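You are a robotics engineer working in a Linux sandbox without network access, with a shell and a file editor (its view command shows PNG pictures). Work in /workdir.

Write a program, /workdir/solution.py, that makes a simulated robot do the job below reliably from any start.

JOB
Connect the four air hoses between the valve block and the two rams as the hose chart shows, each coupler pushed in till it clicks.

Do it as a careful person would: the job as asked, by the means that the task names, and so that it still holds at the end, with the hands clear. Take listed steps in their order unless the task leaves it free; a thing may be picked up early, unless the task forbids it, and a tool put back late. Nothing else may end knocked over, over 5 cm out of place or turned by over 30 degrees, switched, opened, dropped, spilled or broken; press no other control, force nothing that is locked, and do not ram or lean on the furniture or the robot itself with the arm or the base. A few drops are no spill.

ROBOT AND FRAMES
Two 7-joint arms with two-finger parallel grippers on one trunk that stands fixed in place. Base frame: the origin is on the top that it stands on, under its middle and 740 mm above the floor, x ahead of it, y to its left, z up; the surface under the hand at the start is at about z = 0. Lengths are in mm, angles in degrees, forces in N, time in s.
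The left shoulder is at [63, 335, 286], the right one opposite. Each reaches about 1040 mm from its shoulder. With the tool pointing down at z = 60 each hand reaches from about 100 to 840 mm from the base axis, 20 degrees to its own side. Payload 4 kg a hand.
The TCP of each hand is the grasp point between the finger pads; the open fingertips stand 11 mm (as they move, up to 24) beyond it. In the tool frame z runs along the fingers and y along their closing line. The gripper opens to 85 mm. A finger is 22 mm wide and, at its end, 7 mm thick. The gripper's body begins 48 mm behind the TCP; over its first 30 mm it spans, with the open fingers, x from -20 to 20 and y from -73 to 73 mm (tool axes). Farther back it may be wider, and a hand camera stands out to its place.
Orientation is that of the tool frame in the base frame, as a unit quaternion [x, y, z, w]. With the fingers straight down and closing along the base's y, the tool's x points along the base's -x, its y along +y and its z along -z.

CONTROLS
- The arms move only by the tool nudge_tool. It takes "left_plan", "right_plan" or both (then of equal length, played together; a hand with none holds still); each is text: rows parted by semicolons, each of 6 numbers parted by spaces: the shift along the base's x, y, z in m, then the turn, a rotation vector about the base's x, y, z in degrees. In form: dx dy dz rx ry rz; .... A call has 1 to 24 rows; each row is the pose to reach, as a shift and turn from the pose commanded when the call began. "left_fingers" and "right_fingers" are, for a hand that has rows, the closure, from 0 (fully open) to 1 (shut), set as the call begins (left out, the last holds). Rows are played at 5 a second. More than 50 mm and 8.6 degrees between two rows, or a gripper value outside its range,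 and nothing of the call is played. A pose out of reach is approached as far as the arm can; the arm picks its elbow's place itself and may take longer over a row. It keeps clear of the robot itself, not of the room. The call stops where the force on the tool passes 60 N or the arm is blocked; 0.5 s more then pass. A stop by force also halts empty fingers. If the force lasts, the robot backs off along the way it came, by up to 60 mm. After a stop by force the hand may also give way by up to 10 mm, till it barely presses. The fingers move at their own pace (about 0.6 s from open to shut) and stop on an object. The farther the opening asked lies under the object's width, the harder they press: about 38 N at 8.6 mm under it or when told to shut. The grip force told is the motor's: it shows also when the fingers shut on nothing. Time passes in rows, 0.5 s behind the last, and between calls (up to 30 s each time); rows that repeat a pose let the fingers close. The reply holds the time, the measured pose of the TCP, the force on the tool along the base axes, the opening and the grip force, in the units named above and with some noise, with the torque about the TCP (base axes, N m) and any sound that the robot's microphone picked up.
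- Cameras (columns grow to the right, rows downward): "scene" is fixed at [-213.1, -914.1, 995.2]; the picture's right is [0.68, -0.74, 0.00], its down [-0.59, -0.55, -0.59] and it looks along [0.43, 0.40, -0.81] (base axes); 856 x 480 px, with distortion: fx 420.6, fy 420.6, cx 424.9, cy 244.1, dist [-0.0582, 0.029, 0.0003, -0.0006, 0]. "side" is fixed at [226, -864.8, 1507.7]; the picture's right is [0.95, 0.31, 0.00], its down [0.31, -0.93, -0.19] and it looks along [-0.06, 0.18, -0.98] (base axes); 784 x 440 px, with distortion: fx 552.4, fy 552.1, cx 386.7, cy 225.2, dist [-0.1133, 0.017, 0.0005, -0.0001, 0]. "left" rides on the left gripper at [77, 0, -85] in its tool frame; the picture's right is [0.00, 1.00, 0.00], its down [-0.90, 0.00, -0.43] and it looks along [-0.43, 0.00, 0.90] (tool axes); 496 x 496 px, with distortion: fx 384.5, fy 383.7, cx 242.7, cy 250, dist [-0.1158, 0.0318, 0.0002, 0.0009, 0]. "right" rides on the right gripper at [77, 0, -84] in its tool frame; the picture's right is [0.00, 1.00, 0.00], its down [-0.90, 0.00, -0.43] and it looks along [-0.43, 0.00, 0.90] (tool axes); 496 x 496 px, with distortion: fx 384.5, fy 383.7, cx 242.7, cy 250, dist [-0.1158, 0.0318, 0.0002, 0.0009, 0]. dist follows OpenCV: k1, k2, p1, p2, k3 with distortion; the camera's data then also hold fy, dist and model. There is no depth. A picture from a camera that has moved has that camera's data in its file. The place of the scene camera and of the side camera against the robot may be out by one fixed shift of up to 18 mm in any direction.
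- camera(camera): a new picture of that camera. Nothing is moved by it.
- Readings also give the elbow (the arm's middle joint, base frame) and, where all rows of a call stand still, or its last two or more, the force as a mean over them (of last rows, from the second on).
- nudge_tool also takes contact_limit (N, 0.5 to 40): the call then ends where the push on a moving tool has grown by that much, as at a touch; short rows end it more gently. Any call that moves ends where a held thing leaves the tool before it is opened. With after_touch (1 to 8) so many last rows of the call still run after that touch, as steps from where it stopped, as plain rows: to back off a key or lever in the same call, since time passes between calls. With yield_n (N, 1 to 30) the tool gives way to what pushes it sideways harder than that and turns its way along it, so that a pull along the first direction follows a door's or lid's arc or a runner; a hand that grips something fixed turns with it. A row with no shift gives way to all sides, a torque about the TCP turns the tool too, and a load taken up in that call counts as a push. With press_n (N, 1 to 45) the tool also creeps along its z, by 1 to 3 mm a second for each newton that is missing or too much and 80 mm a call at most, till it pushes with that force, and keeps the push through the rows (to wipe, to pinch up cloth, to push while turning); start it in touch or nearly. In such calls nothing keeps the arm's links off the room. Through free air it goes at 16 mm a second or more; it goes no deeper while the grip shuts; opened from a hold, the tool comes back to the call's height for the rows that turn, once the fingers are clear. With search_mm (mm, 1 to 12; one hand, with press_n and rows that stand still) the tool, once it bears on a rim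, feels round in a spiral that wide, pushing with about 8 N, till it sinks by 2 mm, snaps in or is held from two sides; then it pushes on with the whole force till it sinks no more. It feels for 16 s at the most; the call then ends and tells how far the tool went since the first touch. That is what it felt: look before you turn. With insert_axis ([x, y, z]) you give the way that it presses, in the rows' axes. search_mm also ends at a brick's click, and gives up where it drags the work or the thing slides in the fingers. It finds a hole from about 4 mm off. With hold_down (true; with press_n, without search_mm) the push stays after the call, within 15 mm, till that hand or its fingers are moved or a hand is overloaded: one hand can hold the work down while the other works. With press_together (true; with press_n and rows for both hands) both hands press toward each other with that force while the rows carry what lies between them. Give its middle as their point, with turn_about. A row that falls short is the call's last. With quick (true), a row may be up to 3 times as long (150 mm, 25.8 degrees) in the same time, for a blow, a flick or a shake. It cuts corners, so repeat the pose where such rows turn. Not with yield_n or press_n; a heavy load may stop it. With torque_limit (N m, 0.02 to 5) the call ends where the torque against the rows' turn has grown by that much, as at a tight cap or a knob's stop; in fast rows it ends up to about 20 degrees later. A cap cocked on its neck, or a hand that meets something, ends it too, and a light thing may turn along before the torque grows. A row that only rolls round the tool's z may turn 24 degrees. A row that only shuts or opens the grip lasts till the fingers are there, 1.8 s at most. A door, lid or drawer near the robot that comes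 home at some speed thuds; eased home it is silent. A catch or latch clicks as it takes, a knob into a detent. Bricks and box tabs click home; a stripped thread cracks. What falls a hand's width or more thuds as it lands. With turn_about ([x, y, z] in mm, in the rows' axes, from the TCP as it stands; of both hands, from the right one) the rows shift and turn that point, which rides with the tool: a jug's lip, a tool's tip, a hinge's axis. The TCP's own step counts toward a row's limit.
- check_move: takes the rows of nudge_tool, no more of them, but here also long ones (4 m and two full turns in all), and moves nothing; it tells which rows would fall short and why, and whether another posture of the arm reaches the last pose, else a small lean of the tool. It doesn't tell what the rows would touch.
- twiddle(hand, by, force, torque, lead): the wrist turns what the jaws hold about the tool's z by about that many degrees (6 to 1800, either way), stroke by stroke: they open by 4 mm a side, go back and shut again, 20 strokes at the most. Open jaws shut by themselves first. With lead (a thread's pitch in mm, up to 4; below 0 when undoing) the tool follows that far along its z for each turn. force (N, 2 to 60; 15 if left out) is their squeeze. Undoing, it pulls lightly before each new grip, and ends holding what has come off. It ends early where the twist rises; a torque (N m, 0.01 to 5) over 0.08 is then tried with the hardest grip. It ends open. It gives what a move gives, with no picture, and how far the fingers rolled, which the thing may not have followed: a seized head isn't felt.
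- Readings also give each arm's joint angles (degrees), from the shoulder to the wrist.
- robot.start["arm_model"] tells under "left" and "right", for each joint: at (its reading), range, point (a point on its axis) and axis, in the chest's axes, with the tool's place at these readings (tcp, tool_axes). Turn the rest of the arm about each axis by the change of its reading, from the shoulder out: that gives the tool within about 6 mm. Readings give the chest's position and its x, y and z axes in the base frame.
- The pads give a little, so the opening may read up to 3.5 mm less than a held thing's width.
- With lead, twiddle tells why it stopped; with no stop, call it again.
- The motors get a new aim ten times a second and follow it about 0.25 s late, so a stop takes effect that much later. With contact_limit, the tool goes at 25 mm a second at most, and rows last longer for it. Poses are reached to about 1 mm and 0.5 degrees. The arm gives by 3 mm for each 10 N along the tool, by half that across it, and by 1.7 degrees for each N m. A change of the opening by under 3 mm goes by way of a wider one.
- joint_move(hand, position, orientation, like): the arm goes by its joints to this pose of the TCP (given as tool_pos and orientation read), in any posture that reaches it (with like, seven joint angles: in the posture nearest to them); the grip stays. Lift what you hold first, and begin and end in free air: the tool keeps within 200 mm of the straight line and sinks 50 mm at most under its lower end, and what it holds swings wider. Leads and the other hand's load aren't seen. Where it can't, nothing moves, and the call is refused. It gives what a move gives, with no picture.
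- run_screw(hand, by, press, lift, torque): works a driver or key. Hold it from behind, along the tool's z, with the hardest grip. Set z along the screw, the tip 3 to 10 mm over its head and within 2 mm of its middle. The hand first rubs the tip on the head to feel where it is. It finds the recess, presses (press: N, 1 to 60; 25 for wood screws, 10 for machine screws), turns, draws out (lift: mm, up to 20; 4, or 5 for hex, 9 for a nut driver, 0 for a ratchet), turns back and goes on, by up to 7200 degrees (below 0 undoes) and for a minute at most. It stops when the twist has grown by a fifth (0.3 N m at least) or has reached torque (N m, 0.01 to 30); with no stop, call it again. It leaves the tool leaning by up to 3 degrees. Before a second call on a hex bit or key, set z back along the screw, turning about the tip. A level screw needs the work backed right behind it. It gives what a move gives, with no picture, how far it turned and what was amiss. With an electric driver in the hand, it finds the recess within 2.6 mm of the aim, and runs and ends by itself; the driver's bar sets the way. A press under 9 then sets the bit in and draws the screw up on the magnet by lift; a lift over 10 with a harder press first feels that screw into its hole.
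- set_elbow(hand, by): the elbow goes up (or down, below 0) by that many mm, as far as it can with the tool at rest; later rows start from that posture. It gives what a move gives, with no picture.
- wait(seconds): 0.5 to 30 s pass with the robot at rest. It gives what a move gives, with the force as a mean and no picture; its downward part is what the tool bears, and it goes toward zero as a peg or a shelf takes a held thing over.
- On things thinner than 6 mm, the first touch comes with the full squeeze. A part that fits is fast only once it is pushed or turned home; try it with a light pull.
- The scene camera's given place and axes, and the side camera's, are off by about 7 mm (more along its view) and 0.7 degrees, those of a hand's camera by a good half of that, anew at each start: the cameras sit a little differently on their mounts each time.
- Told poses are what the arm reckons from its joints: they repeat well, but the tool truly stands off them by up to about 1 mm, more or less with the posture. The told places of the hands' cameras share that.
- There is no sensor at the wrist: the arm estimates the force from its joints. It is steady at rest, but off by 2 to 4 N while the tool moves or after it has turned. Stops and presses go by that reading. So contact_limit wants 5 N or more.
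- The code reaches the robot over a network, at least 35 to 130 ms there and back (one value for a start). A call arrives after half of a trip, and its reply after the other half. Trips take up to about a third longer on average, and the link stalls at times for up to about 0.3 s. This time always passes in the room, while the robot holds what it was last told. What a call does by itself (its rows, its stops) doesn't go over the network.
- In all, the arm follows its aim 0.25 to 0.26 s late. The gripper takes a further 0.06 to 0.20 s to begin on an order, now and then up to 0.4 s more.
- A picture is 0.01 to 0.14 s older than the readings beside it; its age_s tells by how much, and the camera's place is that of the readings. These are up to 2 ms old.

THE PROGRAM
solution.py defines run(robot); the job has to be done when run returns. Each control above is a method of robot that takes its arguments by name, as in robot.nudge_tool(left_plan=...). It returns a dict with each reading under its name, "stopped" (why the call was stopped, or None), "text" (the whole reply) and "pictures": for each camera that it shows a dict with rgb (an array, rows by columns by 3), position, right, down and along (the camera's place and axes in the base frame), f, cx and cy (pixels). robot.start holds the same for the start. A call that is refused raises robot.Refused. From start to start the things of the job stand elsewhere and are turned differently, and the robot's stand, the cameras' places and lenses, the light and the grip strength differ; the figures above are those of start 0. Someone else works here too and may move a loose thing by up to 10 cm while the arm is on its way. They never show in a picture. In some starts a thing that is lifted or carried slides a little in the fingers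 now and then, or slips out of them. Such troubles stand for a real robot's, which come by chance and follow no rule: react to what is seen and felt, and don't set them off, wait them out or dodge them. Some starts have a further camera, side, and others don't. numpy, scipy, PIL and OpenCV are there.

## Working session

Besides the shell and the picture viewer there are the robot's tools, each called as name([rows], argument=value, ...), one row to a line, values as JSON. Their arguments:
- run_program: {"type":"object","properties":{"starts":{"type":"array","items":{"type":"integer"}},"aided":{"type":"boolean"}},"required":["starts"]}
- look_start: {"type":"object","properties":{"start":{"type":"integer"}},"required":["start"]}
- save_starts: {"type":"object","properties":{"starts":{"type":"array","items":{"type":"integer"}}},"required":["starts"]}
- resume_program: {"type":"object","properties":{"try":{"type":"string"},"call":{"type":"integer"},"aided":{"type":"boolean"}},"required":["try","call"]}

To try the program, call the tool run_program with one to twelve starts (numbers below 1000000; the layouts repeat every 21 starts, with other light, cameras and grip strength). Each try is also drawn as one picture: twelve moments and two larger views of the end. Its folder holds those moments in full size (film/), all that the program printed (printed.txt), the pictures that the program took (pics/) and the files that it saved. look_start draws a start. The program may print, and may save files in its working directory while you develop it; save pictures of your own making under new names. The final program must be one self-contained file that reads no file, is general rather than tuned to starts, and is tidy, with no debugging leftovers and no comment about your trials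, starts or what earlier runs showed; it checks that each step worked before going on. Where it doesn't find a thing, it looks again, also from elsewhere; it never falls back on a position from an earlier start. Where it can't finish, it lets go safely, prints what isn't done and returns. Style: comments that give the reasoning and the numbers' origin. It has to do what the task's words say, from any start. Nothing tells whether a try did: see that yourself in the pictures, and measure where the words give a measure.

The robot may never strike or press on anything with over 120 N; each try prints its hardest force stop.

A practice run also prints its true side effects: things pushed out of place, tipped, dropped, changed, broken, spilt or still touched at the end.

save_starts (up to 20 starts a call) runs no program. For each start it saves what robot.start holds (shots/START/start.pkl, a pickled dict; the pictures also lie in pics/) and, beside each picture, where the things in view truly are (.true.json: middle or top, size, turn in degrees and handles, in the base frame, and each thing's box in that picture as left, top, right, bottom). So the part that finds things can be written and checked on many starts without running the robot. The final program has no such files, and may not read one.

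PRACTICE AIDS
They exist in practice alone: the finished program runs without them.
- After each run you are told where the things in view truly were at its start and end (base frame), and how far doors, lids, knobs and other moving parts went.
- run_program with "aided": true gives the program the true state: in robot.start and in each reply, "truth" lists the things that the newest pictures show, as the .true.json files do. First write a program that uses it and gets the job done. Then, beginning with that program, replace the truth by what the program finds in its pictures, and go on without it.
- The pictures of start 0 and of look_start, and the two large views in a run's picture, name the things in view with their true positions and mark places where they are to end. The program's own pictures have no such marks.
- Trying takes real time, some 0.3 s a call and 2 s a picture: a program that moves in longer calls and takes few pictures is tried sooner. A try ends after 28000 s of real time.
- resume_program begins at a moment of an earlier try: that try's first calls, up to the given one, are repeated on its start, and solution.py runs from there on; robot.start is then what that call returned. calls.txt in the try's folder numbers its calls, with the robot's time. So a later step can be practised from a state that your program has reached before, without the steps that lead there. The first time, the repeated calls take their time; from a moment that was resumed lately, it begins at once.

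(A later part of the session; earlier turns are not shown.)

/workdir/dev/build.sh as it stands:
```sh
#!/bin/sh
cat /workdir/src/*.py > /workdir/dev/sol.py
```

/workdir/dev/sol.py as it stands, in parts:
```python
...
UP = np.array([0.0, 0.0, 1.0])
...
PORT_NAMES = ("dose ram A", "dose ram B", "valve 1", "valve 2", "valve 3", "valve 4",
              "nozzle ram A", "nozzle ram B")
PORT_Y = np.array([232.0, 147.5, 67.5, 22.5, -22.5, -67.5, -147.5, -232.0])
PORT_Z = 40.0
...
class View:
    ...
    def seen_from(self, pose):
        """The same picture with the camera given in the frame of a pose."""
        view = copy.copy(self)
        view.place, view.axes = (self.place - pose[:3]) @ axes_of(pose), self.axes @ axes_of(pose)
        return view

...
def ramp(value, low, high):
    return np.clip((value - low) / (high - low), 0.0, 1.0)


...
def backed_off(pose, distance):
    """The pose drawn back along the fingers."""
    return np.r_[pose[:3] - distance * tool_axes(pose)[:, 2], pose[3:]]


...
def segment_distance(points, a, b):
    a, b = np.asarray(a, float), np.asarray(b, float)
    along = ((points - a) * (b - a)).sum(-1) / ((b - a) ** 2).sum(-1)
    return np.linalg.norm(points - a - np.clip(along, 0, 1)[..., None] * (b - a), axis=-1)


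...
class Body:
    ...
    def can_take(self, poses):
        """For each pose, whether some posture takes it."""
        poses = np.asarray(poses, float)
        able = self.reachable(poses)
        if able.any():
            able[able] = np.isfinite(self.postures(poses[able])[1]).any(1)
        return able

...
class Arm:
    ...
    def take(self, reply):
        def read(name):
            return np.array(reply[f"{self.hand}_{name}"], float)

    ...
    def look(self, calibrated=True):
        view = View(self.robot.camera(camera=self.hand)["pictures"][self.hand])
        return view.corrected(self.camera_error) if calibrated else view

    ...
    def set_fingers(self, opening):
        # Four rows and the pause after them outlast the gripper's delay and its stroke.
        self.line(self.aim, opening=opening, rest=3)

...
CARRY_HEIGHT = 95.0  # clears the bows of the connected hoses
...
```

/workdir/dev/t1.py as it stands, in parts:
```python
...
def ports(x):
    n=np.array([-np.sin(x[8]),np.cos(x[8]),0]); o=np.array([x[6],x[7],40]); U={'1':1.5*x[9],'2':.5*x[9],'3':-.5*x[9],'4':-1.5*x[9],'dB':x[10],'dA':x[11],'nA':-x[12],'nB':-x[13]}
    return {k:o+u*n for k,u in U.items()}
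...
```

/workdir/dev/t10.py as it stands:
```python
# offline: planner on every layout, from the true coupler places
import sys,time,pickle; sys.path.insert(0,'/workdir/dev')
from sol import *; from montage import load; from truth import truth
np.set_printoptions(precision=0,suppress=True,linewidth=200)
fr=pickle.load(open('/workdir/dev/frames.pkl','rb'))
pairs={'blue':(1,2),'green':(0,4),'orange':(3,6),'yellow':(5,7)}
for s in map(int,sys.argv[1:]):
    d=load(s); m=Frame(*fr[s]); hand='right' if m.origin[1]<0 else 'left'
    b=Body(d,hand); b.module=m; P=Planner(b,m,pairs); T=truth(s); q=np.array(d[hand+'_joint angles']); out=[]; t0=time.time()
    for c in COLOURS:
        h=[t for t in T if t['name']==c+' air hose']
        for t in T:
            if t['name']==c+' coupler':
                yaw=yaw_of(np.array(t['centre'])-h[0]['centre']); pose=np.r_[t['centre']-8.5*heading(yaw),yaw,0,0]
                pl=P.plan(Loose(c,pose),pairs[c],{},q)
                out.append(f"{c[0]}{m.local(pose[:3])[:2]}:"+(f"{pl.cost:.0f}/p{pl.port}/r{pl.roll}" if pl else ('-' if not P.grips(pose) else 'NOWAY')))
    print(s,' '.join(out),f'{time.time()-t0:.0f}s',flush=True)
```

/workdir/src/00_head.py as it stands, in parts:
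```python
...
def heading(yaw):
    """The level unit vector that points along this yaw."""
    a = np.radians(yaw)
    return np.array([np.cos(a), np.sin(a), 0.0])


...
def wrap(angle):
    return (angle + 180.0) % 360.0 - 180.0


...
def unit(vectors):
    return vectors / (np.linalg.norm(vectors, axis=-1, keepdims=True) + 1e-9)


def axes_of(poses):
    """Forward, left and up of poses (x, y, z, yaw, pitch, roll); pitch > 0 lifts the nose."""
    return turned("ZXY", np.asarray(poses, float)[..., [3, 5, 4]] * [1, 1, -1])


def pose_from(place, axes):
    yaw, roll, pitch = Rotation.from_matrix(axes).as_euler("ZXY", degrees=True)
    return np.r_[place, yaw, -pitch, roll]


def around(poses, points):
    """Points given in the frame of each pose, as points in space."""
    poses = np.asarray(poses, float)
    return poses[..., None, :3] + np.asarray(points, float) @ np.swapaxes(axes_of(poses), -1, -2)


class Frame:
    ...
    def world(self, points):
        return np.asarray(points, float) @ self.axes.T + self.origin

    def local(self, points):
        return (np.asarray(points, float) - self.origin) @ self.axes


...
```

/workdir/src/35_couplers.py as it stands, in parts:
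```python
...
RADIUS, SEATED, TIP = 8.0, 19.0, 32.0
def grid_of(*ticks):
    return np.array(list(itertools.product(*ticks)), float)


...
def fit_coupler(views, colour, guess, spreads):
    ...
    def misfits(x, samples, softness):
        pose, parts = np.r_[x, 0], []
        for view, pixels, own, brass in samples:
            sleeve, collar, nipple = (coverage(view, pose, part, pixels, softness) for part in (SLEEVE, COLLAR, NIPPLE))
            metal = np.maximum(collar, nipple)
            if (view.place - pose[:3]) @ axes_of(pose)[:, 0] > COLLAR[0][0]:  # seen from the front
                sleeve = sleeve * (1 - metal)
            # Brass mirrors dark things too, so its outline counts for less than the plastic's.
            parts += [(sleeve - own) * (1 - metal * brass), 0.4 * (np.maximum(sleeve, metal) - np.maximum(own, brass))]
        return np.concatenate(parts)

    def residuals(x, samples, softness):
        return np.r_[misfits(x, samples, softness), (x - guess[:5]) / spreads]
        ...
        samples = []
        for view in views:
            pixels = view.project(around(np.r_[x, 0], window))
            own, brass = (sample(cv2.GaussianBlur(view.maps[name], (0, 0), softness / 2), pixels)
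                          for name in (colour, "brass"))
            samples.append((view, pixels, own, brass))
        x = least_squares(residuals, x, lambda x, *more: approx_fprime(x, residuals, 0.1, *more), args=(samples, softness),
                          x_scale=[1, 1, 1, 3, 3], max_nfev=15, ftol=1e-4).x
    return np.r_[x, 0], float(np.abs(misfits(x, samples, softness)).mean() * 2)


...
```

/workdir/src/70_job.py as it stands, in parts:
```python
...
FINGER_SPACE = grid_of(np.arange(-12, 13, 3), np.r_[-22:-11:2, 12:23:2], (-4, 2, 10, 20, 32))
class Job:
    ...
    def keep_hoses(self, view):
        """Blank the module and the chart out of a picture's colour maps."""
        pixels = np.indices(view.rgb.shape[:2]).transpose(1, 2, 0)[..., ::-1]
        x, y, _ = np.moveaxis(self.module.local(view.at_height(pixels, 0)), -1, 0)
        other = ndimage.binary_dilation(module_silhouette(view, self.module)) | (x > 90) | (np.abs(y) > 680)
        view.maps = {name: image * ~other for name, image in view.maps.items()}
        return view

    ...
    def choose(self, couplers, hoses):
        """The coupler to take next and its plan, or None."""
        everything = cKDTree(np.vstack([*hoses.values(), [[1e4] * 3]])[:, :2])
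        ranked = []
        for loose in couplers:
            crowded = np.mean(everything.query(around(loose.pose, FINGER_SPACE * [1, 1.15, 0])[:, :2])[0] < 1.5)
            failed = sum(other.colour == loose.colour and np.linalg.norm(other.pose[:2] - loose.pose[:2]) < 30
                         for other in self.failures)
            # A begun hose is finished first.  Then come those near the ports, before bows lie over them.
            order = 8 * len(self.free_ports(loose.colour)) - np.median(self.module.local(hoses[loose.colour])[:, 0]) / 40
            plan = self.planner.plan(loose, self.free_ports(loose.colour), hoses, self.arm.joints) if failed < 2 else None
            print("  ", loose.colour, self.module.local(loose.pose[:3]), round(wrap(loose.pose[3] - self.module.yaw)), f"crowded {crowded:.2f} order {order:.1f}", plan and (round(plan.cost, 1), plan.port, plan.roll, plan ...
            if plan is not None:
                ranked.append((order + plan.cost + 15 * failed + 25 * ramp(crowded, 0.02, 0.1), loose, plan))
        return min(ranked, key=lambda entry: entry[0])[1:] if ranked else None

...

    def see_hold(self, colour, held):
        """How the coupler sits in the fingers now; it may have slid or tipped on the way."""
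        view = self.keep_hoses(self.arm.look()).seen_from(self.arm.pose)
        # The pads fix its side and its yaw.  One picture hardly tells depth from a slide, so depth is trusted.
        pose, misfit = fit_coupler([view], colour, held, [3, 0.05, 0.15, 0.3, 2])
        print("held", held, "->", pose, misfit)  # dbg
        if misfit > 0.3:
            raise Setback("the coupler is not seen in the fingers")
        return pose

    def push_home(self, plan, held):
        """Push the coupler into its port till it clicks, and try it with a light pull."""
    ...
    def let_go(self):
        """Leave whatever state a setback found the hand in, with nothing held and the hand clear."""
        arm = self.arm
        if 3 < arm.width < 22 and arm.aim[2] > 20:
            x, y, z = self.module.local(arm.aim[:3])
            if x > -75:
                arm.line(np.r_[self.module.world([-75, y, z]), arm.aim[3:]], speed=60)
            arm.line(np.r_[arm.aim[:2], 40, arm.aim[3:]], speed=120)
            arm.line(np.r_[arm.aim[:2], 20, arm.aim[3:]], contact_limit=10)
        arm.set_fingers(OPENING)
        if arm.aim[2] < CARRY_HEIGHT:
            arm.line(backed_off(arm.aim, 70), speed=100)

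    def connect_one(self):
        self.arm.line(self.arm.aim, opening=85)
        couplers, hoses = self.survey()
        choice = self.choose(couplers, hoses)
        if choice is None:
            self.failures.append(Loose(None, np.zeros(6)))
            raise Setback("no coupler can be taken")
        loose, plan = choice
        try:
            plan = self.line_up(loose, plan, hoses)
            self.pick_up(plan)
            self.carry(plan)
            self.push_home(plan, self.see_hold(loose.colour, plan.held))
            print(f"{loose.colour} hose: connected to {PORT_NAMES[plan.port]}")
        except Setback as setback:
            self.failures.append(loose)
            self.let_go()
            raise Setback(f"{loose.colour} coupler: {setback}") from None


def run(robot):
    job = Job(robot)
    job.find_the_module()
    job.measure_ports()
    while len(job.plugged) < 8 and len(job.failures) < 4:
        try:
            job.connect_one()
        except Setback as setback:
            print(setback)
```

```bash
cd /workdir; cat > src/60_plan.py <<'EOF'
# ------------------------------------------------------------------ planning a coupler's way

OPENING = 27.0       # 5.5 mm on either side of a coupler, and still clear of the next port's one
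HOVER = 85.0         # from here the camera sees a coupler whole, and the fingers clear the hoses' bows
LENGTHS = {"blue": 367.0, "green": 426.0, "orange": 387.0, "yellow": 387.0}  # between the couplers' middles
BEND = 75.0          # how far before its port a hose turns aside; 68 mm of its length are then used up

Loose = collections.namedtuple("Loose", "colour pose")
# port is None in a plan that only shifts a coupler to a better place.
Plan = collections.namedtuple("Plan", "cost port roll held run")


def grip_on(coupler, pitch, roll):
    """The hand's pose for taking a coupler."""
    pose = np.r_[coupler[:4], coupler[4] + pitch, roll]
    # Pitched, the pads hold by their lower corners, which belong on the sleeve.
    pose[:3] += 8 * np.sin(np.radians(max(pitch, 0))) * heading(coupler[3])
    # The fingertips' corners stay 1 mm above what the coupler lies on.
    corners = around(pose, grid_of((-11, 11), (-OPENING / 2 - 7, OPENING / 2 + 7), [-6.3]))
    return backed_off(pose, max(coupler[2] - RADIUS + 1 - corners[:, 2].min(), 0) / axes_of(pose)[2, 2])


def relative(pose, base):
    return pose_from((pose[:3] - base[:3]) @ axes_of(base), axes_of(base).T @ axes_of(pose))


def with_yaw(pose, yaw):
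    """The same pose with its yaw counted in the same turn as this one."""
    return np.r_[pose[:3], yaw + wrap(pose[3] - yaw), pose[4:]]


def gap_to(hoses, but=None):
    """A function that gives the level distance of points from the hoses of all colours but one."""
    tree = cKDTree(np.vstack([points[:, :2] for name, points in hoses.items() if name != but] + [[[1e4, 1e4]]]))
    return lambda points: tree.query(np.asarray(points)[..., :2])[0]


class Planner:
    """Chooses how to grip a coupler, where to take it, and by which way.  Costs only rank the choices."""

    def __init__(self, body, module, pairs):
        self.body, self.module, self.pairs = body, module, pairs

    def at_port(self, port, held, roll, short=0.0, high=0.0):
        """The hand's pose that puts a coupler, held thus, `short` before its seat and `high` above it."""
        axes = axes_of([0, 0, 0, self.module.yaw, 0, roll]) @ axes_of(np.r_[held[:5], 0]).T
        return pose_from(self.module.world([-SEATED - short, PORT_Y[port], PORT_Z + high]) - axes @ held[:3], axes)

    def approach(self, port, held, roll):
        """Poses for the look before the port, for the aim, for the push and for leaving."""
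        seat = self.at_port(port, held, roll)
        return [self.at_port(port, held, roll, 34, 60), self.at_port(port, held, roll, 22), seat, backed_off(seat, 70)]

    def partner(self, colour, port):
        return sum(self.pairs[colour]) - port

    def grips(self, coupler, pitches=(0, 7, -5, 14, 22, 30)):
        """(cost, pose) of the grips that the arm can take.

        The pitch stays the same at the port, where the module leaves no room for less than -5.
        Rolled by over 9 degrees, the pads would not reach below the coupler's middle.
        """
        options = [(abs(pitch) / 5 + roll ** 2 / 13, grip_on(coupler, pitch, roll))
                   for pitch in pitches for roll in (0, 5, -5, 9, -9)]
        able = self.body.can_take([backed_off(pose, lift) for lift in (0, HOVER) for _, pose in options])
        return sorted(itertools.compress(options, able.reshape(2, -1).all(0)), key=lambda option: option[0])

    def rolls(self, port, held):
        """(cost, roll) for the port; near the arm's own column the hand has to lean aside."""
        rolls = np.array([0, 9, -9, 17, -17, 25, -25, 33, -33, 41, -41])
        able = self.body.can_take([pose for roll in rolls for pose in self.approach(port, held, roll)])
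        return [(abs(roll) / 12, roll) for roll in rolls[able.reshape(len(rolls), -1).all(1)][:3]]

    def layings(self, colour, port, hoses):
        """(cost, yaw) for laying a hose toward its first port, by how well its free end can then be taken."""
        side = np.sign(PORT_Y[self.partner(colour, port)] - PORT_Y[port])
        bend, gap = self.module.world([-BEND, PORT_Y[port], RADIUS]), gap_to(hoses, but=colour)
        angles = np.arange(25, 80, 10)  # from straight out; at under 45 the end would near the table's edge
        yaws = self.module.yaw - side * angles
        trouble = []
        for yaw in yaws:
            line = bend - np.linspace(0.3, 1, 8)[:, None] * (LENGTHS[colour] - 68) * heading(yaw)
            grips = self.grips(np.r_[line[-1], yaw + 180, 0, 0], (0, -5, 14))
            post = min(segment_distance(line, a, b).min() - r for a, b, r in [*self.body.rods, self.body.column])
            trouble.append((grips[0][0] if grips else 20) + 25 * ramp(-post, -40, -10) + 6 * ramp(-gap(line[-1]), -70, -20))
        # A springy hose straightens a little after it is laid.
        return [(np.dot(trouble[k - 2:k + 1], [0.15, 0.35, 0.5]) + abs(angles[k] - 60) / 15, yaws[k])
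                for k in range(2, len(angles))]

    def hanging_ways(self, hover, ready, colour, port, yaw):
        """Ways for a hose's first end: up till the hose hangs free, round, and down along a line."""
        height, pitch = LENGTHS[colour] - 20, ready[4]
        x, y, _ = self.module.local(hover[:3])
        top = self.module.world([min(x, -110), y, height])
        out = (top - self.body.shoulder) * [1, 1, 0]
        top = top - unit(out) * max(np.linalg.norm(out) - 500, 0)  # the arm reaches less far up there
        bend = self.module.world([-BEND, PORT_Y[port], 0])
        for turn in wrap(yaw - hover[3]) + np.array([0, 360, -360]):
            if abs(turn) > 290:
                continue
            end = with_yaw(ready, hover[3] + turn)
            # The free end hangs 150 mm behind the hand; this slope keeps the hose from curling under.
            down = [np.r_[bend - run * heading(yaw) + (height - drop) * UP, hover[3] + turn, pitch, 0]
                    for run, drop in ((230, 0), (140, 70), (60, 160))]
            rise, across = np.r_[top, hover[3], pitch, 0], np.r_[down[0][:3], hover[3], pitch, 0]
            for cost, start in ((0, [rise, across]), (1, [rise])):
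                yield cost + abs(turn) / 90, [*start, *down, end]
                yield cost + abs(turn) / 90 + 1, [*start, *down[:2], np.r_[down[2][:5], end[5]], end]
                yield cost + abs(turn) / 90 + 2, [*start, *down[:2], np.r_[bend[:2], 220, end[3:]], end]

    def bowing_ways(self, hover, ready, colour, port):
        """Ways for the second end: low, and turning so that the hose makes a plain bow between the ports."""
        side = np.sign(PORT_Y[port] - PORT_Y[self.partner(colour, port)])
        natural = -side * 180 - wrap(hover[3] - self.module.yaw - 180)
        for cost, turn in ((0, natural), (15, natural + side * 360)):
            end = with_yaw(ready, hover[3] + turn)
            middle = hover + [0.45, 0.45, 0.5, 0.6, 0.5, 0.5] * (end - hover)
            middle[:3] += 30 * side * self.module.axes[:, 1]
            yield cost, [middle, end]
            for more, lift in ((1, 60), (2, 120)):  # higher up the hand can pass nearer to its shoulder
                yield cost + more, [middle + np.r_[lift * UP, 0, 0, 0], end]
                yield cost + more + 1, [pose + np.r_[lift * UP, 0, 0, 0] for pose in (middle, end)] + [end]

    def connections(self, loose, ports, hoses):
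        """(cost, port, roll, held, waypoints) of the ways that plug a coupler in."""
        layings = {port: self.layings(loose.colour, port, hoses) for port in ports if len(ports) == 2}
        for grip_cost, grip in self.grips(loose.pose)[:8]:
            held, hover = relative(loose.pose, grip), backed_off(grip, HOVER)
            for port in ports:
                for roll_cost, roll in self.rolls(port, held):
                    ready, *rest = self.approach(port, held, roll)
                    ways = self.bowing_ways(hover, ready, loose.colour, port) if len(ports) == 1 else [
                        (cost + more, way) for cost, yaw in layings[port]
                        for more, way in self.hanging_ways(hover, ready, loose.colour, port, yaw)]
                    for cost, way in ways:
                        way = [hover, grip, hover, *way, *(with_yaw(pose, way[-1][3]) for pose in rest)]
                        yield grip_cost + roll_cost + cost, port, roll, held, way

    def shifts(self, loose, ports, hoses):
        """The same for the ways that draw an awkward coupler to a place where it is easily taken."""
        here, yaw = loose.pose[:3], loose.pose[3]
        places = self.module.world(grid_of(range(-270, -100, 30), range(-450, 451, 30), [RADIUS]))
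        moves = places - here
        distance = np.linalg.norm(moves, axis=1)
        if len(ports) == 1:  # the end can only swing about its port
            out = places - self.module.world([-BEND, PORT_Y[self.partner(loose.colour, ports[0])], 0])
            costs = np.abs(np.linalg.norm(out, axis=1) - (LENGTHS[loose.colour] - 85)) / 3
        else:  # pulled, the hose follows; pushed, it would buckle
            out = 150 * heading(yaw) + moves * (moves @ heading(yaw) > 0)[:, None]
            costs = np.maximum(-moves @ heading(yaw), 0) / 25
        goals = np.c_[places, yaw + wrap(np.degrees(np.arctan2(out[:, 1], out[:, 0])) - yaw), np.zeros((len(places), 2))]
        costs += distance / 70 + 8 * ramp(-gap_to(hoses, but=loose.colour)(places), -60, -20) + 99 * (distance < 50)
        goals, costs = goals[np.argsort(costs)[:60]], np.sort(costs)[:60]
        inward = np.c_[unit((self.body.shoulder - goals[:, :3]) * [1, 1, 0]), np.zeros((len(goals), 3))]
        easy = self.body.can_take(goals + 45 * inward) & self.body.can_take(goals - 45 * inward)
        for grip_cost, grip in self.grips(loose.pose, (0, 10, -10, 20, -20, 30, -30, -40))[:6]:
            held, hover = relative(loose.pose, grip), backed_off(grip, HOVER)
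            for cost, goal in zip(costs[easy][:6], goals[easy]):
                down = grip_on(goal, grip[4] - loose.pose[4], 0) + np.r_[4 * UP, 0, 0, 0]
                above = backed_off(down, HOVER)
                for more, lift in ((0, 0), (1, 110)):
                    middle = (hover + above) / 2 + np.r_[lift * UP, 0, 0, 0]
                    yield 16 + grip_cost / 2 + cost + more, None, 0, held, [hover, grip, hover, middle, above, down, down, above]

    def plan(self, loose, ports, hoses, joints, here=None):
        """The best Plan for a loose coupler whose hose has these ports free, or None.

        Its waypoints are: start, hover, grip, hover, the way ..., and the four of the approach.
        """
        plans = []
        for kind in (self.connections, self.shifts):
            found = []
            for cost, port, roll, held, way in sorted(kind(loose, ports, hoses), key=lambda option: option[0])[:250]:
                if len(found) == 4 or any(plan.cost < cost for plan in plans + found):
                    break
                start = way[0] if here is None else with_yaw(here, way[0][3])
                run = self.body.plan([start, *way], joints, from_here=here is not None)
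                if run is not None:
                    found.append(Plan(cost + run.cost / 4, port, roll, held, run))
            plans += found
        return min(plans, key=lambda plan: plan.cost, default=None)


EOF
python3 - <<'EOF'
p='/workdir/src/35_couplers.py'; s=open(p).read()
s=s.replace('''                sleeve = sleeve * (1 - metal)
            # Brass mirrors dark things too, so its outline counts for less than the plastic's.
            parts += [(sleeve - own) * (1 - metal * brass), 0.4 * (np.maximum(sleeve, metal) - np.maximum(own, brass))]
''','''                sleeve = sleeve * (1 - metal)
            else:
                metal = metal * (1 - sleeve)
            # Brass mirrors dark things too, so its outline counts for less than the plastic's.
            parts += [(sleeve - own)[window[:, 0] < 19], 0.4 * (metal - brass * (1 - own))[window[:, 0] > 4]]
''')
s=s.replace("float(np.abs(misfits(x, samples, softness)).mean() * 2)","float(np.abs(misfits(x, samples, softness)).mean())")
open(p,'w').write(s)
p='/workdir/src/70_job.py'; s=open(p).read()
s=s.replace("view = self.keep_hoses(self.arm.look()).seen_from(self.arm.pose)","view = self.arm.look().seen_from(self.arm.pose)")
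s=s.replace('''            self.push_home(plan, self.see_hold(loose.colour, plan.held))
            print(f"{loose.colour} hose: connected to {PORT_NAMES[plan.port]}")
''','''            if plan.port is None:
                self.put_down(plan)
                self.failures.append(loose)
            else:
                self.push_home(plan, self.see_hold(loose.colour, plan.held))
                print(f"{loose.colour} hose: connected to {PORT_NAMES[plan.port]}")
''')
s=s.replace('''    def see_hold(''','''    def put_down(self, plan):
        self.arm.line(plan.run.poses[plan.run.marks[-2]], contact_limit=10)
        self.arm.set_fingers(OPENING)
        self.arm.line(backed_off(self.arm.aim, HOVER), speed=100)

    def see_hold(''')
s=s.replace("if arm.aim[2] < CARRY_HEIGHT:","if arm.aim[2] < HOVER:")
s=s.replace('''        everything = cKDTree(np.vstack([*hoses.values(), [[1e4] * 3]])[:, :2])
''','''        gap = gap_to(hoses)
''')
s=s.replace("np.mean(everything.query(around(loose.pose, FINGER_SPACE * [1, 1.15, 0])[:, :2])[0] < 1.5)","np.mean(gap(around(loose.pose, FINGER_SPACE * [1, 1.15, 0])) < 1.5)")
s=s.replace("len(self.failures) < 4","len(self.failures) < 6").replace("len(job.failures) < 4","len(job.failures) < 6")
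open(p,'w').write(s)
EOF
sh dev/build.sh; python3 dev/t8.py | grep -o '[bgoy][01]\.[0-9]*([^)]*)->([^)]*)' | tr '\n' ' '; echo
python3 dev/t10.py 0 1 2 3 4 5 6 7 8 9 10 > /tmp/a.txt 2>&1 & python3 dev/t10.py 11 12 13 14 15 16 17 18 19 20 > /tmp/b.txt 2>&1; wait; cat /tmp/a.txt /tmp/b.txt | sed 's/\[[^]]*\]//g; s/pNone\/r0/S/g'
```

```text
o1.00(-0,0,-1)->(0.9,0.9,-0|0.04) o0.98(6,2,-2)->(1.2,0.6,-1|0.03) o1.00(-0,0,-1)->(1.0,0.5,-1|0.03) o0.91(2,1,-0)->(0.9,1.0,-1|0.04) b1.00(4,0,-16)->(-0.1,0.2,-15|0.03) y0.96(9,1,3)->(0.5,0.4,1|0.06) o1.00(-1,1,-2)->(-0.6,1.1,-1|0.04) o0.94(7,1,-2)->(0.1,0.9,-1|0.03) o1.00(-1,1,-1)->(-0.2,1.0,-1|0.02) o0.84(7,0,2)->(-0.4,0.8,-2|0.03) b1.00(3,0,1)->(0.7,-0.1,1|0.02) o1.00(0,-1,-2)->(-0.8,-0.1,-1|0.05) b1.00(-6,1,1)->(0.6,-0.1,0|0.04) b1.00(2,0,1)->(0.8,-0.2,0|0.02) o1.00(-0,-0,-2)->(-0.9,-0.2,-1|0.03) o1.00(1,-1,-2)->(-0.7,0.0,-1|0.04) y0.99(-2,3,6)->(1.8,0.4,1|0.06) o1.00(-8,-1,-1)->(-0.5,-0.2,-1|0.03) b1.00(-3,0,2)->(-0.8,0.3,3|0.04) o1.00(-2,0,-1)->(0.5,0.5,-1|0.02) o1.00(5,-0,-0)->(0.1,-0.4,-1|0.02) o1.00(-3,-0,-1)->(0.6,-0.0,-1|0.02) b1.00(-5,0,1)->(-0.3,0.2,3|0.03) b0.93(4,1,2)->(-0.6,0.6,2|0.03) 
0 b:5/p1/r17 b:27/S g:39/p4/r0 g:10/p0/r-17 o:- o:7/p3/r0 y:- y:7/p5/r0 6s
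1 b:7/p1/r0 b:25/S g:22/p0/r-33 g:12/p0/r-9 o:- o:6/p3/r0 y:4/p5/r0 y:7/p5/r0 7s
2 b:6/p1/r9 b:- g:NOWAY g:11/p0/r-17 o:- o:6/p3/r0 y:4/p5/r0 y:24/S 7s
3 b:7/p1/r0 b:- g:32/p0/r-17 g:16/p0/r0 o:5/p3/r9 o:9/p3/r9 y:4/p5/r0 y:26/S 6s
4 b:- b:- g:NOWAY g:14/p0/r-25 o:6/p3/r9 o:7/p3/r0 y:4/p5/r0 y:- 11s
5 b:22/S b:23/S g:NOWAY g:11/p0/r-17 o:- o:6/p3/r0 y:12/p5/r0 y:11/p5/r0 7s
6 b:5/p2/r9 b:5/p2/r9 g:4/p4/r0 g:7/p4/r0 o:9/p3/r0 o:6/p6/r0 y:3/p5/r0 y:4/p7/r0 8s
7 b:- b:14/p1/r9 g:7/p0/r-17 g:12/p0/r-17 o:5/p3/r0 o:7/p3/r0 y:4/p5/r0 y:12/p5/r0 6s
8 b:24/S b:21/S g:8/p0/r0 g:10/p0/r-17 o:5/p3/r0 o:- y:23/S 4s
9 b:12/p1/r0 b:- g:NOWAY g:10/p0/r-9 o:12/p3/r25 o:6/p3/r0 y:3/p5/r0 y:14/p5/r0 8s
10 b:6/p1/r25 b:27/S g:NOWAY g:12/p0/r-17 o:- o:6/p3/r0 y:3/p5/r0 y:30/S 6s
11 b:5/p1/r9 b:- g:7/p0/r0 g:11/p0/r-17 o:- o:7/p3/r0 y:11/p5/r0 y:10/p5/r0 6s
12 b:4/p1/r17 b:4/p2/r9 g:4/p4/r0 g:4/p4/r0 o:3/p3/r0 o:5/p6/r0 y:4/p5/r0 y:- 7s
13 b:5/p1/r17 b:14/p2/r0 g:4/p4/r0 g:5/p4/r0 o:- o:6/p6/r0 y:4/p5/r0 y:4/p7/r0 7s
14 b:7/p1/r25 b:27/S g:NOWAY g:19/S o:- o:7/p3/r0 y:7/p5/r0 y:- 11s
15 b:- b:4/p2/r0 g:4/p4/r0 g:4/p4/r0 o:3/p3/r0 o:4/p6/r0 y:4/p5/r0 y:- 7s
16 b:- b:- g:36/p4/r0 g:12/p0/r-17 o:7/p3/r9 o:7/p3/r0 y:- y:6/p5/r0 6s
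17 b:- b:9/p1/r0 g:40/p4/r9 g:11/p0/r-17 o:- o:6/p3/r0 y:4/p5/r0 y:25/S 6s
18 b:- b:14/p1/r0 g:15/p0/r-25 g:11/p0/r-9 o:10/p3/r25 o:7/p3/r0 y:4/p5/r0 y:9/p5/r0 7s
19 b:5/p1/r0 b:- g:44/p4/r9 g:11/p0/r-17 o:6/p3/r0 o:9/p3/r0 y:4/p5/r0 y:27/S 8s
20 b:5/p1/r9 b:- g:NOWAY g:10/p0/r0 o:3/p3/r0 o:7/p3/r0 y:7/p5/r0 y:15/p5/r0 8s
```

```bash
cd /workdir; ls; ls src dev runs; wc -l src/*.py; cat dev/build.sh; cat solution.py; cat dev/spy.py
```

```text
dev
pics
runs
shots
solution.py
src
start0
view
dev:
__pycache__
build.sh
camu.py
frames.pkl
grid.py
kin.py
lib0.py
montage.py
rp.py
sol.py
spy.py
t1.py
t10.py
t11.py
t2.py
t3.py
t4.py
t5.py
t6.py
t7.py
t8.py
t9.py
truth.py

runs:
003_start0
004_start0
005_start0
006_start0
007_start0
008_start0
009_start0
010_start0
011_start0
011_start13
011_start20
011_start6

src:
00_head.py
10_view.py
20_find.py
30_ports.py
35_couplers.py
40_kin.py
50_arm.py
60_plan.py
70_job.py
  108 src/00_head.py
  102 src/10_view.py
  101 src/20_find.py
   84 src/30_ports.py
  118 src/35_couplers.py
  269 src/40_kin.py
  107 src/50_arm.py
  183 src/60_plan.py
  292 src/70_job.py
 1364 total
#!/bin/sh
cat /workdir/src/*.py > /workdir/dev/sol.py
import sys; sys.path.insert(0,'/workdir/dev')
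import sol
from spy import Spy
def run(robot):
    sol.run(Spy(robot))
"""Development wrapper: logs each call and keeps every picture with the truth beside it."""
import time, pickle, numpy as np
np.set_printoptions(precision=1, suppress=True, linewidth=220)
class Spy:
    def __init__(s, robot, quiet=False):
        s.r = robot; s.start = robot.start; s.Refused = robot.Refused; s.n = 0; s.t0 = time.time(); s.truth = robot.start.get('truth'); s.quiet = quiet
    def __getattr__(s, name):
        f = getattr(s.r, name)
        def call(**k):
            t = time.time(); s.n += 1
            try: r = f(**k)
            except s.Refused as e:
                print(f'  #{s.n} {name} REFUSED {e} {k}'); raise
            if name == 'camera':
                s.truth = r.get('truth')
                if s.truth is not None: pickle.dump(s.truth, open(f'truth_{s.n:03d}.pkl', 'wb'))
                print(f'  #{s.n} camera {k["camera"]} {time.time()-t:.1f}s')
            elif not s.quiet and 'time' in r:
                h = k.get('hand') or ('left' if 'left_plan' in k else 'right')
                more = [l for l in r['text'].split('\n') if not l.startswith(('left_', 'right_', 'chest', 'time', 'right joints', 'left joints'))]
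                off = np.abs(np.array(k['like']) - r[h + '_joint angles']).max() if 'like' in k else 0
                print(f"  #{s.n} {name[:5]} {h[0]} t={r['time']:.0f} real={time.time()-t:.1f}/{time.time()-s.t0:.0f} p={np.array(r[h+'_tool_pos'])} F={np.array(r[h+'_contact_force'])} w={r[h+'_width']} q={np.round(r[h+'_joint angles']).astype(int)} dq={off:.0f} {r['stopped'] or ''} {' | '.join(more)}")
            return r
        return call
```

```bash
cd /workdir; cat src/00_head.py src/10_view.py src/20_find.py
```

```text
"""Connect the four air hoses of the filler air module as its hose chart shows.

The arm nearest to the module does the job; the other one is parked.  The
program finds the chart and the module, reads which colour belongs to which
port, measures the ports with the hand camera (which calibrates that camera as
well) and then plugs in one coupler after the other: look, grip from above,
carry, aim by the camera, push till it clicks, and try it with a light pull.

Lengths are in mm, angles in degrees, forces in N.  The table top is z = 0.
"""
import collections
import contextlib
import copy
import functools
import itertools

import cv2
import numpy as np
from scipy import ndimage
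from scipy.optimize import approx_fprime, least_squares
from scipy.spatial import cKDTree
from scipy.spatial.transform import Rotation

UP = np.array([0.0, 0.0, 1.0])
COLOURS = ("blue", "green", "orange", "yellow")

# The module, triangulated with the hand camera.  Its frame has the origin on the table under the
# middle of the port face, x into that face, y to the left along it.
PORT_NAMES = ("dose ram A", "dose ram B", "valve 1", "valve 2", "valve 3", "valve 4",
              "nozzle ram A", "nozzle ram B")
PORT_Y = np.array([232.0, 147.5, 67.5, 22.5, -22.5, -67.5, -147.5, -232.0])
PORT_Z = 40.0
MODULE_BOXES = np.array([  # low corner, high corner
    [[-3, -310, 0], [62, 310, 11]],      # base plate
    [[0, -91, 0], [50, 91, 77]],         # valve block
    [[26, -80, 0], [48, 80, 101]],       # solenoids with their override buttons
    [[0, 128, 0], [56, 252, 80]],        # dose ram
    [[0, -252, 0], [56, -128, 80]],      # nozzle ram
    [[15, -285, 0], [42, 285, 56]],      # piston rods and nuts
], float)

# The chart is an A3 sheet that leans back on a stand behind the module: its lean, the rough place of
# its lower edge (x, z), and how far left of its middle it draws the ports.
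CHART_LEAN, CHART_FOOT = np.radians(30.0), (95.0, 106.0)
CHART_PORTS = np.array([172.0, 110.0, 51.0, 17.0, -17.0, -51.0, -110.0, -172.0])


# ------------------------------------------------------------------ geometry

def heading(yaw):
    """The level unit vector that points along this yaw."""
    a = np.radians(yaw)
    return np.array([np.cos(a), np.sin(a), 0.0])


def yaw_of(vector):
    return float(np.degrees(np.arctan2(vector[1], vector[0])))


def wrap(angle):
    return (angle + 180.0) % 360.0 - 180.0


def turned(axes, angles):
    return Rotation.from_euler(axes, angles, degrees=True).as_matrix()


def unit(vectors):
    return vectors / (np.linalg.norm(vectors, axis=-1, keepdims=True) + 1e-9)


def axes_of(poses):
    """Forward, left and up of poses (x, y, z, yaw, pitch, roll); pitch > 0 lifts the nose."""
    return turned("ZXY", np.asarray(poses, float)[..., [3, 5, 4]] * [1, 1, -1])


def pose_from(place, axes):
    yaw, roll, pitch = Rotation.from_matrix(axes).as_euler("ZXY", degrees=True)
    return np.r_[place, yaw, -pitch, roll]


def around(poses, points):
    """Points given in the frame of each pose, as points in space."""
    poses = np.asarray(poses, float)
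    return poses[..., None, :3] + np.asarray(points, float) @ np.swapaxes(axes_of(poses), -1, -2)


class Frame:
    """A frame that stands on the table."""

    def __init__(self, x, y, yaw):
        self.origin, self.yaw = np.array([x, y, 0.0]), float(yaw)
        self.axes = turned("z", yaw)

    def world(self, points):
        return np.asarray(points, float) @ self.axes.T + self.origin

    def local(self, points):
        return (np.asarray(points, float) - self.origin) @ self.axes


def on_chart(left, up):
    """Places on the chart's sheet as points in the module's frame."""
    left, up = np.broadcast_arrays(np.asarray(left, float), np.asarray(up, float))
    return np.stack([CHART_FOOT[0] + up * np.sin(CHART_LEAN), left,
                     CHART_FOOT[1] + up * np.cos(CHART_LEAN)], -1)


# ------------------------------------------------------------------ pictures

class View:
    """One picture, white-balanced, with its camera."""

    def __init__(self, picture):
        self.place = np.array(picture["position"], float)
        u, _, vt = np.linalg.svd(np.array([picture[k] for k in ("right", "down", "along")], float))
        self.axes = u @ vt
        self.lens = np.array([[picture["f"], 0, picture["cx"]],
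                              [0, picture.get("fy", picture["f"]), picture["cy"]], [0, 0, 1.0]])
        self.dist = np.array(picture.get("dist", np.zeros(5)), float)
        self.rgb = self.balanced(np.asarray(picture["rgb"], np.float32))

    @staticmethod
    def balanced(rgb):
        """Most of any picture is grey steel, wall or floor, so its commonest tint is the cast."""
        pixels = rgb[::4, ::4].reshape(-1, 3)
        usable = (pixels.min(1) > 35) & (pixels.max(1) < 245)
        if usable.sum() < 200:
            return rgb
        tint = np.log(pixels[usable] / pixels[usable][:, 1:2])
        cast = np.zeros(3)
        for width in (0.5, 0.2, 0.1):
            near = np.abs(tint - cast).max(1) < width
            if near.any():
                cast = np.median(tint[near], 0)
        return rgb * np.exp(cast.mean() - cast).astype(np.float32)

    def maps(self):
        return colour_maps(self.rgb)

    def corrected(self, error):
        """The same picture with the camera shifted (mm) and turned (degrees) in its own axes."""
        view = copy.copy(self)
        view.place = self.place + error[:3] @ self.axes
        view.axes = Rotation.from_rotvec(error[3:], degrees=True).as_matrix() @ self.axes
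        return view

    def seen_from(self, pose):
        """The same picture with the camera given in the frame of a pose."""
        view = copy.copy(self)
        view.place, view.axes = (self.place - pose[:3]) @ axes_of(pose), self.axes @ axes_of(pose)
        return view

    def project(self, points):
        """Pixels of points; those behind or far beside the camera land outside the picture."""
        p = (np.asarray(points, float) - self.place) @ self.axes.T
        depth = np.maximum(p[..., 2], 1e-3)
        x, y = np.clip(p[..., 0] / depth, -3, 3), np.clip(p[..., 1] / depth, -3, 3)
        r = np.minimum(x * x + y * y, 2.0)
        k1, k2, p1, p2, k3 = self.dist
        gain = 1 + r * (k1 + r * (k2 + r * k3))
        return np.stack([
            self.lens[0, 0] * (x * gain + 2 * p1 * x * y + p2 * (r + 2 * x * x)) + self.lens[0, 2],
            self.lens[1, 1] * (y * gain + 2 * p2 * x * y + p1 * (r + 2 * y * y)) + self.lens[1, 2]], -1)

    def rays(self, pixels):
        pixels = np.asarray(pixels, float)
        if pixels.size == 0:
            return np.zeros((0, 3))
        flat = cv2.undistortPoints(pixels.reshape(-1, 1, 2), self.lens, self.dist).reshape(-1, 2)
        return (np.c_[flat, np.ones(len(flat))] @ self.axes).reshape(pixels.shape[:-1] + (3,))

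    def at_height(self, pixels, z):
        """Where the pixels' rays come down to a height; far away if they do not."""
        rays = self.rays(pixels)
        return self.place + rays * ((z - self.place[2]) / np.minimum(rays[..., 2:], -1e-3))

    def inside(self, pixels, border=0):
        rows, columns = self.rgb.shape[:2]
        return ((pixels >= border) & (pixels <= np.array([columns, rows]) - 1 - border)).all(-1)

    def sample(self, image, points):
        """Values of an image of this view at points in space; 0 outside of it."""
        return sample(image, self.project(points))


def sample(image, pixels):
    flat = np.asarray(pixels, np.float32).reshape(-1, 2)
    padded = np.zeros((-(-len(flat) // 1024) * 1024, 2), np.float32)  # remap wants a 2-D map
    padded[:len(flat)] = flat
    values = cv2.remap(image, padded.reshape(-1, 1024, 2), None, cv2.INTER_LINEAR)
    return values.reshape((-1,) + image.shape[2:])[:len(flat)].reshape(pixels.shape[:-1] + image.shape[2:])


def ramp(value, low, high):
    return np.clip((value - low) / (high - low), 0.0, 1.0)


def colour_maps(rgb):
    """For each hose colour and for brass, how much each pixel looks like it (0 to 1)."""
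    hue, saturation, value = cv2.split(cv2.cvtColor(rgb / 255.0, cv2.COLOR_RGB2HSV))
    # Hue, its tolerance and the least saturation, as the hand cameras show them.  Brass (saturation
    # 0.57) has the hue of the yellow plastic (0.78), so the brass map takes in that plastic too.
    paints = {"blue": (207, 22, 0.4), "green": (130, 38, 0.28), "orange": (14, 16, 0.42),
              "yellow": (46, 12, 0.61), "brass": (43, 14, 0.32)}
    return {name: (ramp(tolerance - np.abs(wrap(hue - middle)), -3, 3) * ramp(value, 0.08, 0.16)
                   * ramp(saturation - least, -0.09, 0.09)) for name, (middle, tolerance, least) in paints.items()}


# ------------------------------------------------------------------ the module, roughly

def tones(rgb):
    """Lightness and blueness, the two things that tell the module's painted parts apart."""
    logs = np.log(np.asarray(rgb, np.float32) + 20)
    return np.stack([logs.mean(-1), 1.5 * (logs[..., 2] - logs[..., 0])], -1)


@functools.cache
def module_pattern():
    """Points, outward normals and tones of the module and of the table before it."""
    # Rough colours will do: they are only compared by correlation.
    blue, black, grey, steel = (35, 80, 135), (38, 38, 42), (135, 138, 145), (120, 118, 115)
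    front, top = (-1, 0, 0), (0, 0, 1)
    block, caps = np.linspace(-84, 84, 10), np.array([137, 158, 222, 243])
    solenoids = [-72, -52, -32, -12, 18, 38, 58, 74]
    patches = [([0], block, [18, 30, 50, 70], front, blue), ([4, 22], block, [77], top, blue),
               ([26], solenoids, [88], front, black), ([36], solenoids, [99], top, black),
               ([0], -caps, [18, 40, 70], front, black), ([6, 28, 48], -caps, [79], top, black),
               ([0], caps, [18, 70], front, grey), ([6, 48], caps, [79], top, grey),
               ([-20, -45], np.linspace(-260, 260, 18), [0], top, steel),
               ([8, 28, 50], [-300, -275, 275, 300], [11], top, steel)]
    rows = [(point, normal, colour) for xs, ys, zs, normal, colour in patches
            for point in itertools.product(xs, ys, zs)]
    points, normals, colours = (np.array(column, float) for column in zip(*rows))
    return points, normals, tones(colours)


def match_module(view, image, stands):
    """Correlation between the module, set down at each (x, y, yaw), and an image of tones and visibility."""
    points, normals, wanted = module_pattern()
    axes = turned("z", stands[:, 2:])
    placed = np.einsum("kij,nj->kni", axes, points)
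    placed[..., :2] += stands[:, None, :2]
    facing = np.clip(np.einsum("kij,nj,kni->kn", axes, normals, unit(view.place - placed)), 0, 1)
    seen = view.sample(image, placed)
    weight = (facing * seen[..., 2])[..., None]
    total = weight.sum(1, keepdims=True) + 1e-6
    a, b = (v - (v * weight).sum(1, keepdims=True) / total for v in (seen[..., :2], wanted[None]))
    together, spread_a, spread_b = ((weight * v).sum((1, 2)) for v in (a * b, a * a, b * b))
    # A match that is mostly hidden, or much paler than the paint, is no evidence.
    shown = ramp(total[:, 0, 0] / (facing.sum(1) + 1e-6), 0.3, 0.8)
    return shown * together / np.sqrt(np.maximum(spread_a, 0.4 * spread_b) * spread_b + 1e-6)


def find_module(view, hidden, near=np.zeros(3), within=1300.0):
    """The correlation and the frame of the module's best match in a picture.

    The search starts from every blue spot, as if it were the valve block.
    """
    usable = (~hidden).astype(np.float32)
    pixels = np.argwhere(ndimage.binary_opening(view.maps["blue"] * usable > 0.3, np.ones((2, 2))))[:, ::-1]
    spots = np.unique(np.round(view.at_height(pixels, 60.0)[:, :2] / 25), axis=0) * 25
    spots = spots[np.linalg.norm(spots - near[:2], axis=1) < within]
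    if not len(spots):
        return 0.0, None
    stands = np.array([[*spot, yaw] for yaw in range(0, 360, 12) for spot in spots])
    pixel_size = np.linalg.norm(np.r_[np.median(spots, 0), 0] - view.place) / view.lens[0, 0]
    offsets = np.array(list(itertools.product((-1, 0, 1), repeat=3)))
    for blur, step, keep in ((9, 10, 40), (6, 6, 12), (4, 3, 4), (3, 1.5, 2), (3, 0.7, 1)):
        image = np.dstack([cv2.GaussianBlur(tones(view.rgb), (0, 0), blur / pixel_size), usable])
        scores = np.concatenate([match_module(view, image, part)
                                 for part in np.array_split(stands, len(stands) // 1000 + 1)])
        stands = stands[np.argsort(-scores)[:keep]]
        for _ in range(3):
            tries = stands[:, None] + offsets * [step, step, step * 0.4]
            scores = match_module(view, image, tries.reshape(-1, 3)).reshape(len(stands), -1)
            stands = tries[np.arange(len(stands)), scores.argmax(1)]
    return float(scores.max()), Frame(*stands[0])


def module_guesses(view):
    """The three best matches in a picture: the chart's drawing and blue boards match somewhat too."""
    guesses, hidden = [], np.zeros(view.rgb.shape[:2], bool)
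    for _ in range(3):
        score, module = find_module(view, hidden)
        if score < 0.5:
            break
        guesses.append((score, module))
        hidden |= module_silhouette(view, module)
    return guesses


def silhouette(view, corners):
    """Mask of the pixels that the hull of these corners covers."""
    mask = np.zeros(view.rgb.shape[:2], np.uint8)
    if ((corners - view.place) @ view.axes[2] > 0).all():
        cv2.fillConvexPoly(mask, cv2.convexHull(np.round(view.project(corners)).astype(np.int32)), 1)
    return mask.astype(bool)


def module_silhouette(view, module):
    return np.any([silhouette(view, module.world(list(itertools.product(*box.T)))) for box in MODULE_BOXES[1:]], 0)


def open_fingers(view):
    """Mask of the pixels that the open fingers cover in a hand camera's picture."""
    rows, columns = np.indices(view.rgb.shape[:2])
    return (rows > 285) & (np.abs(columns - view.lens[0, 2]) > 118) | (rows > 478)
```

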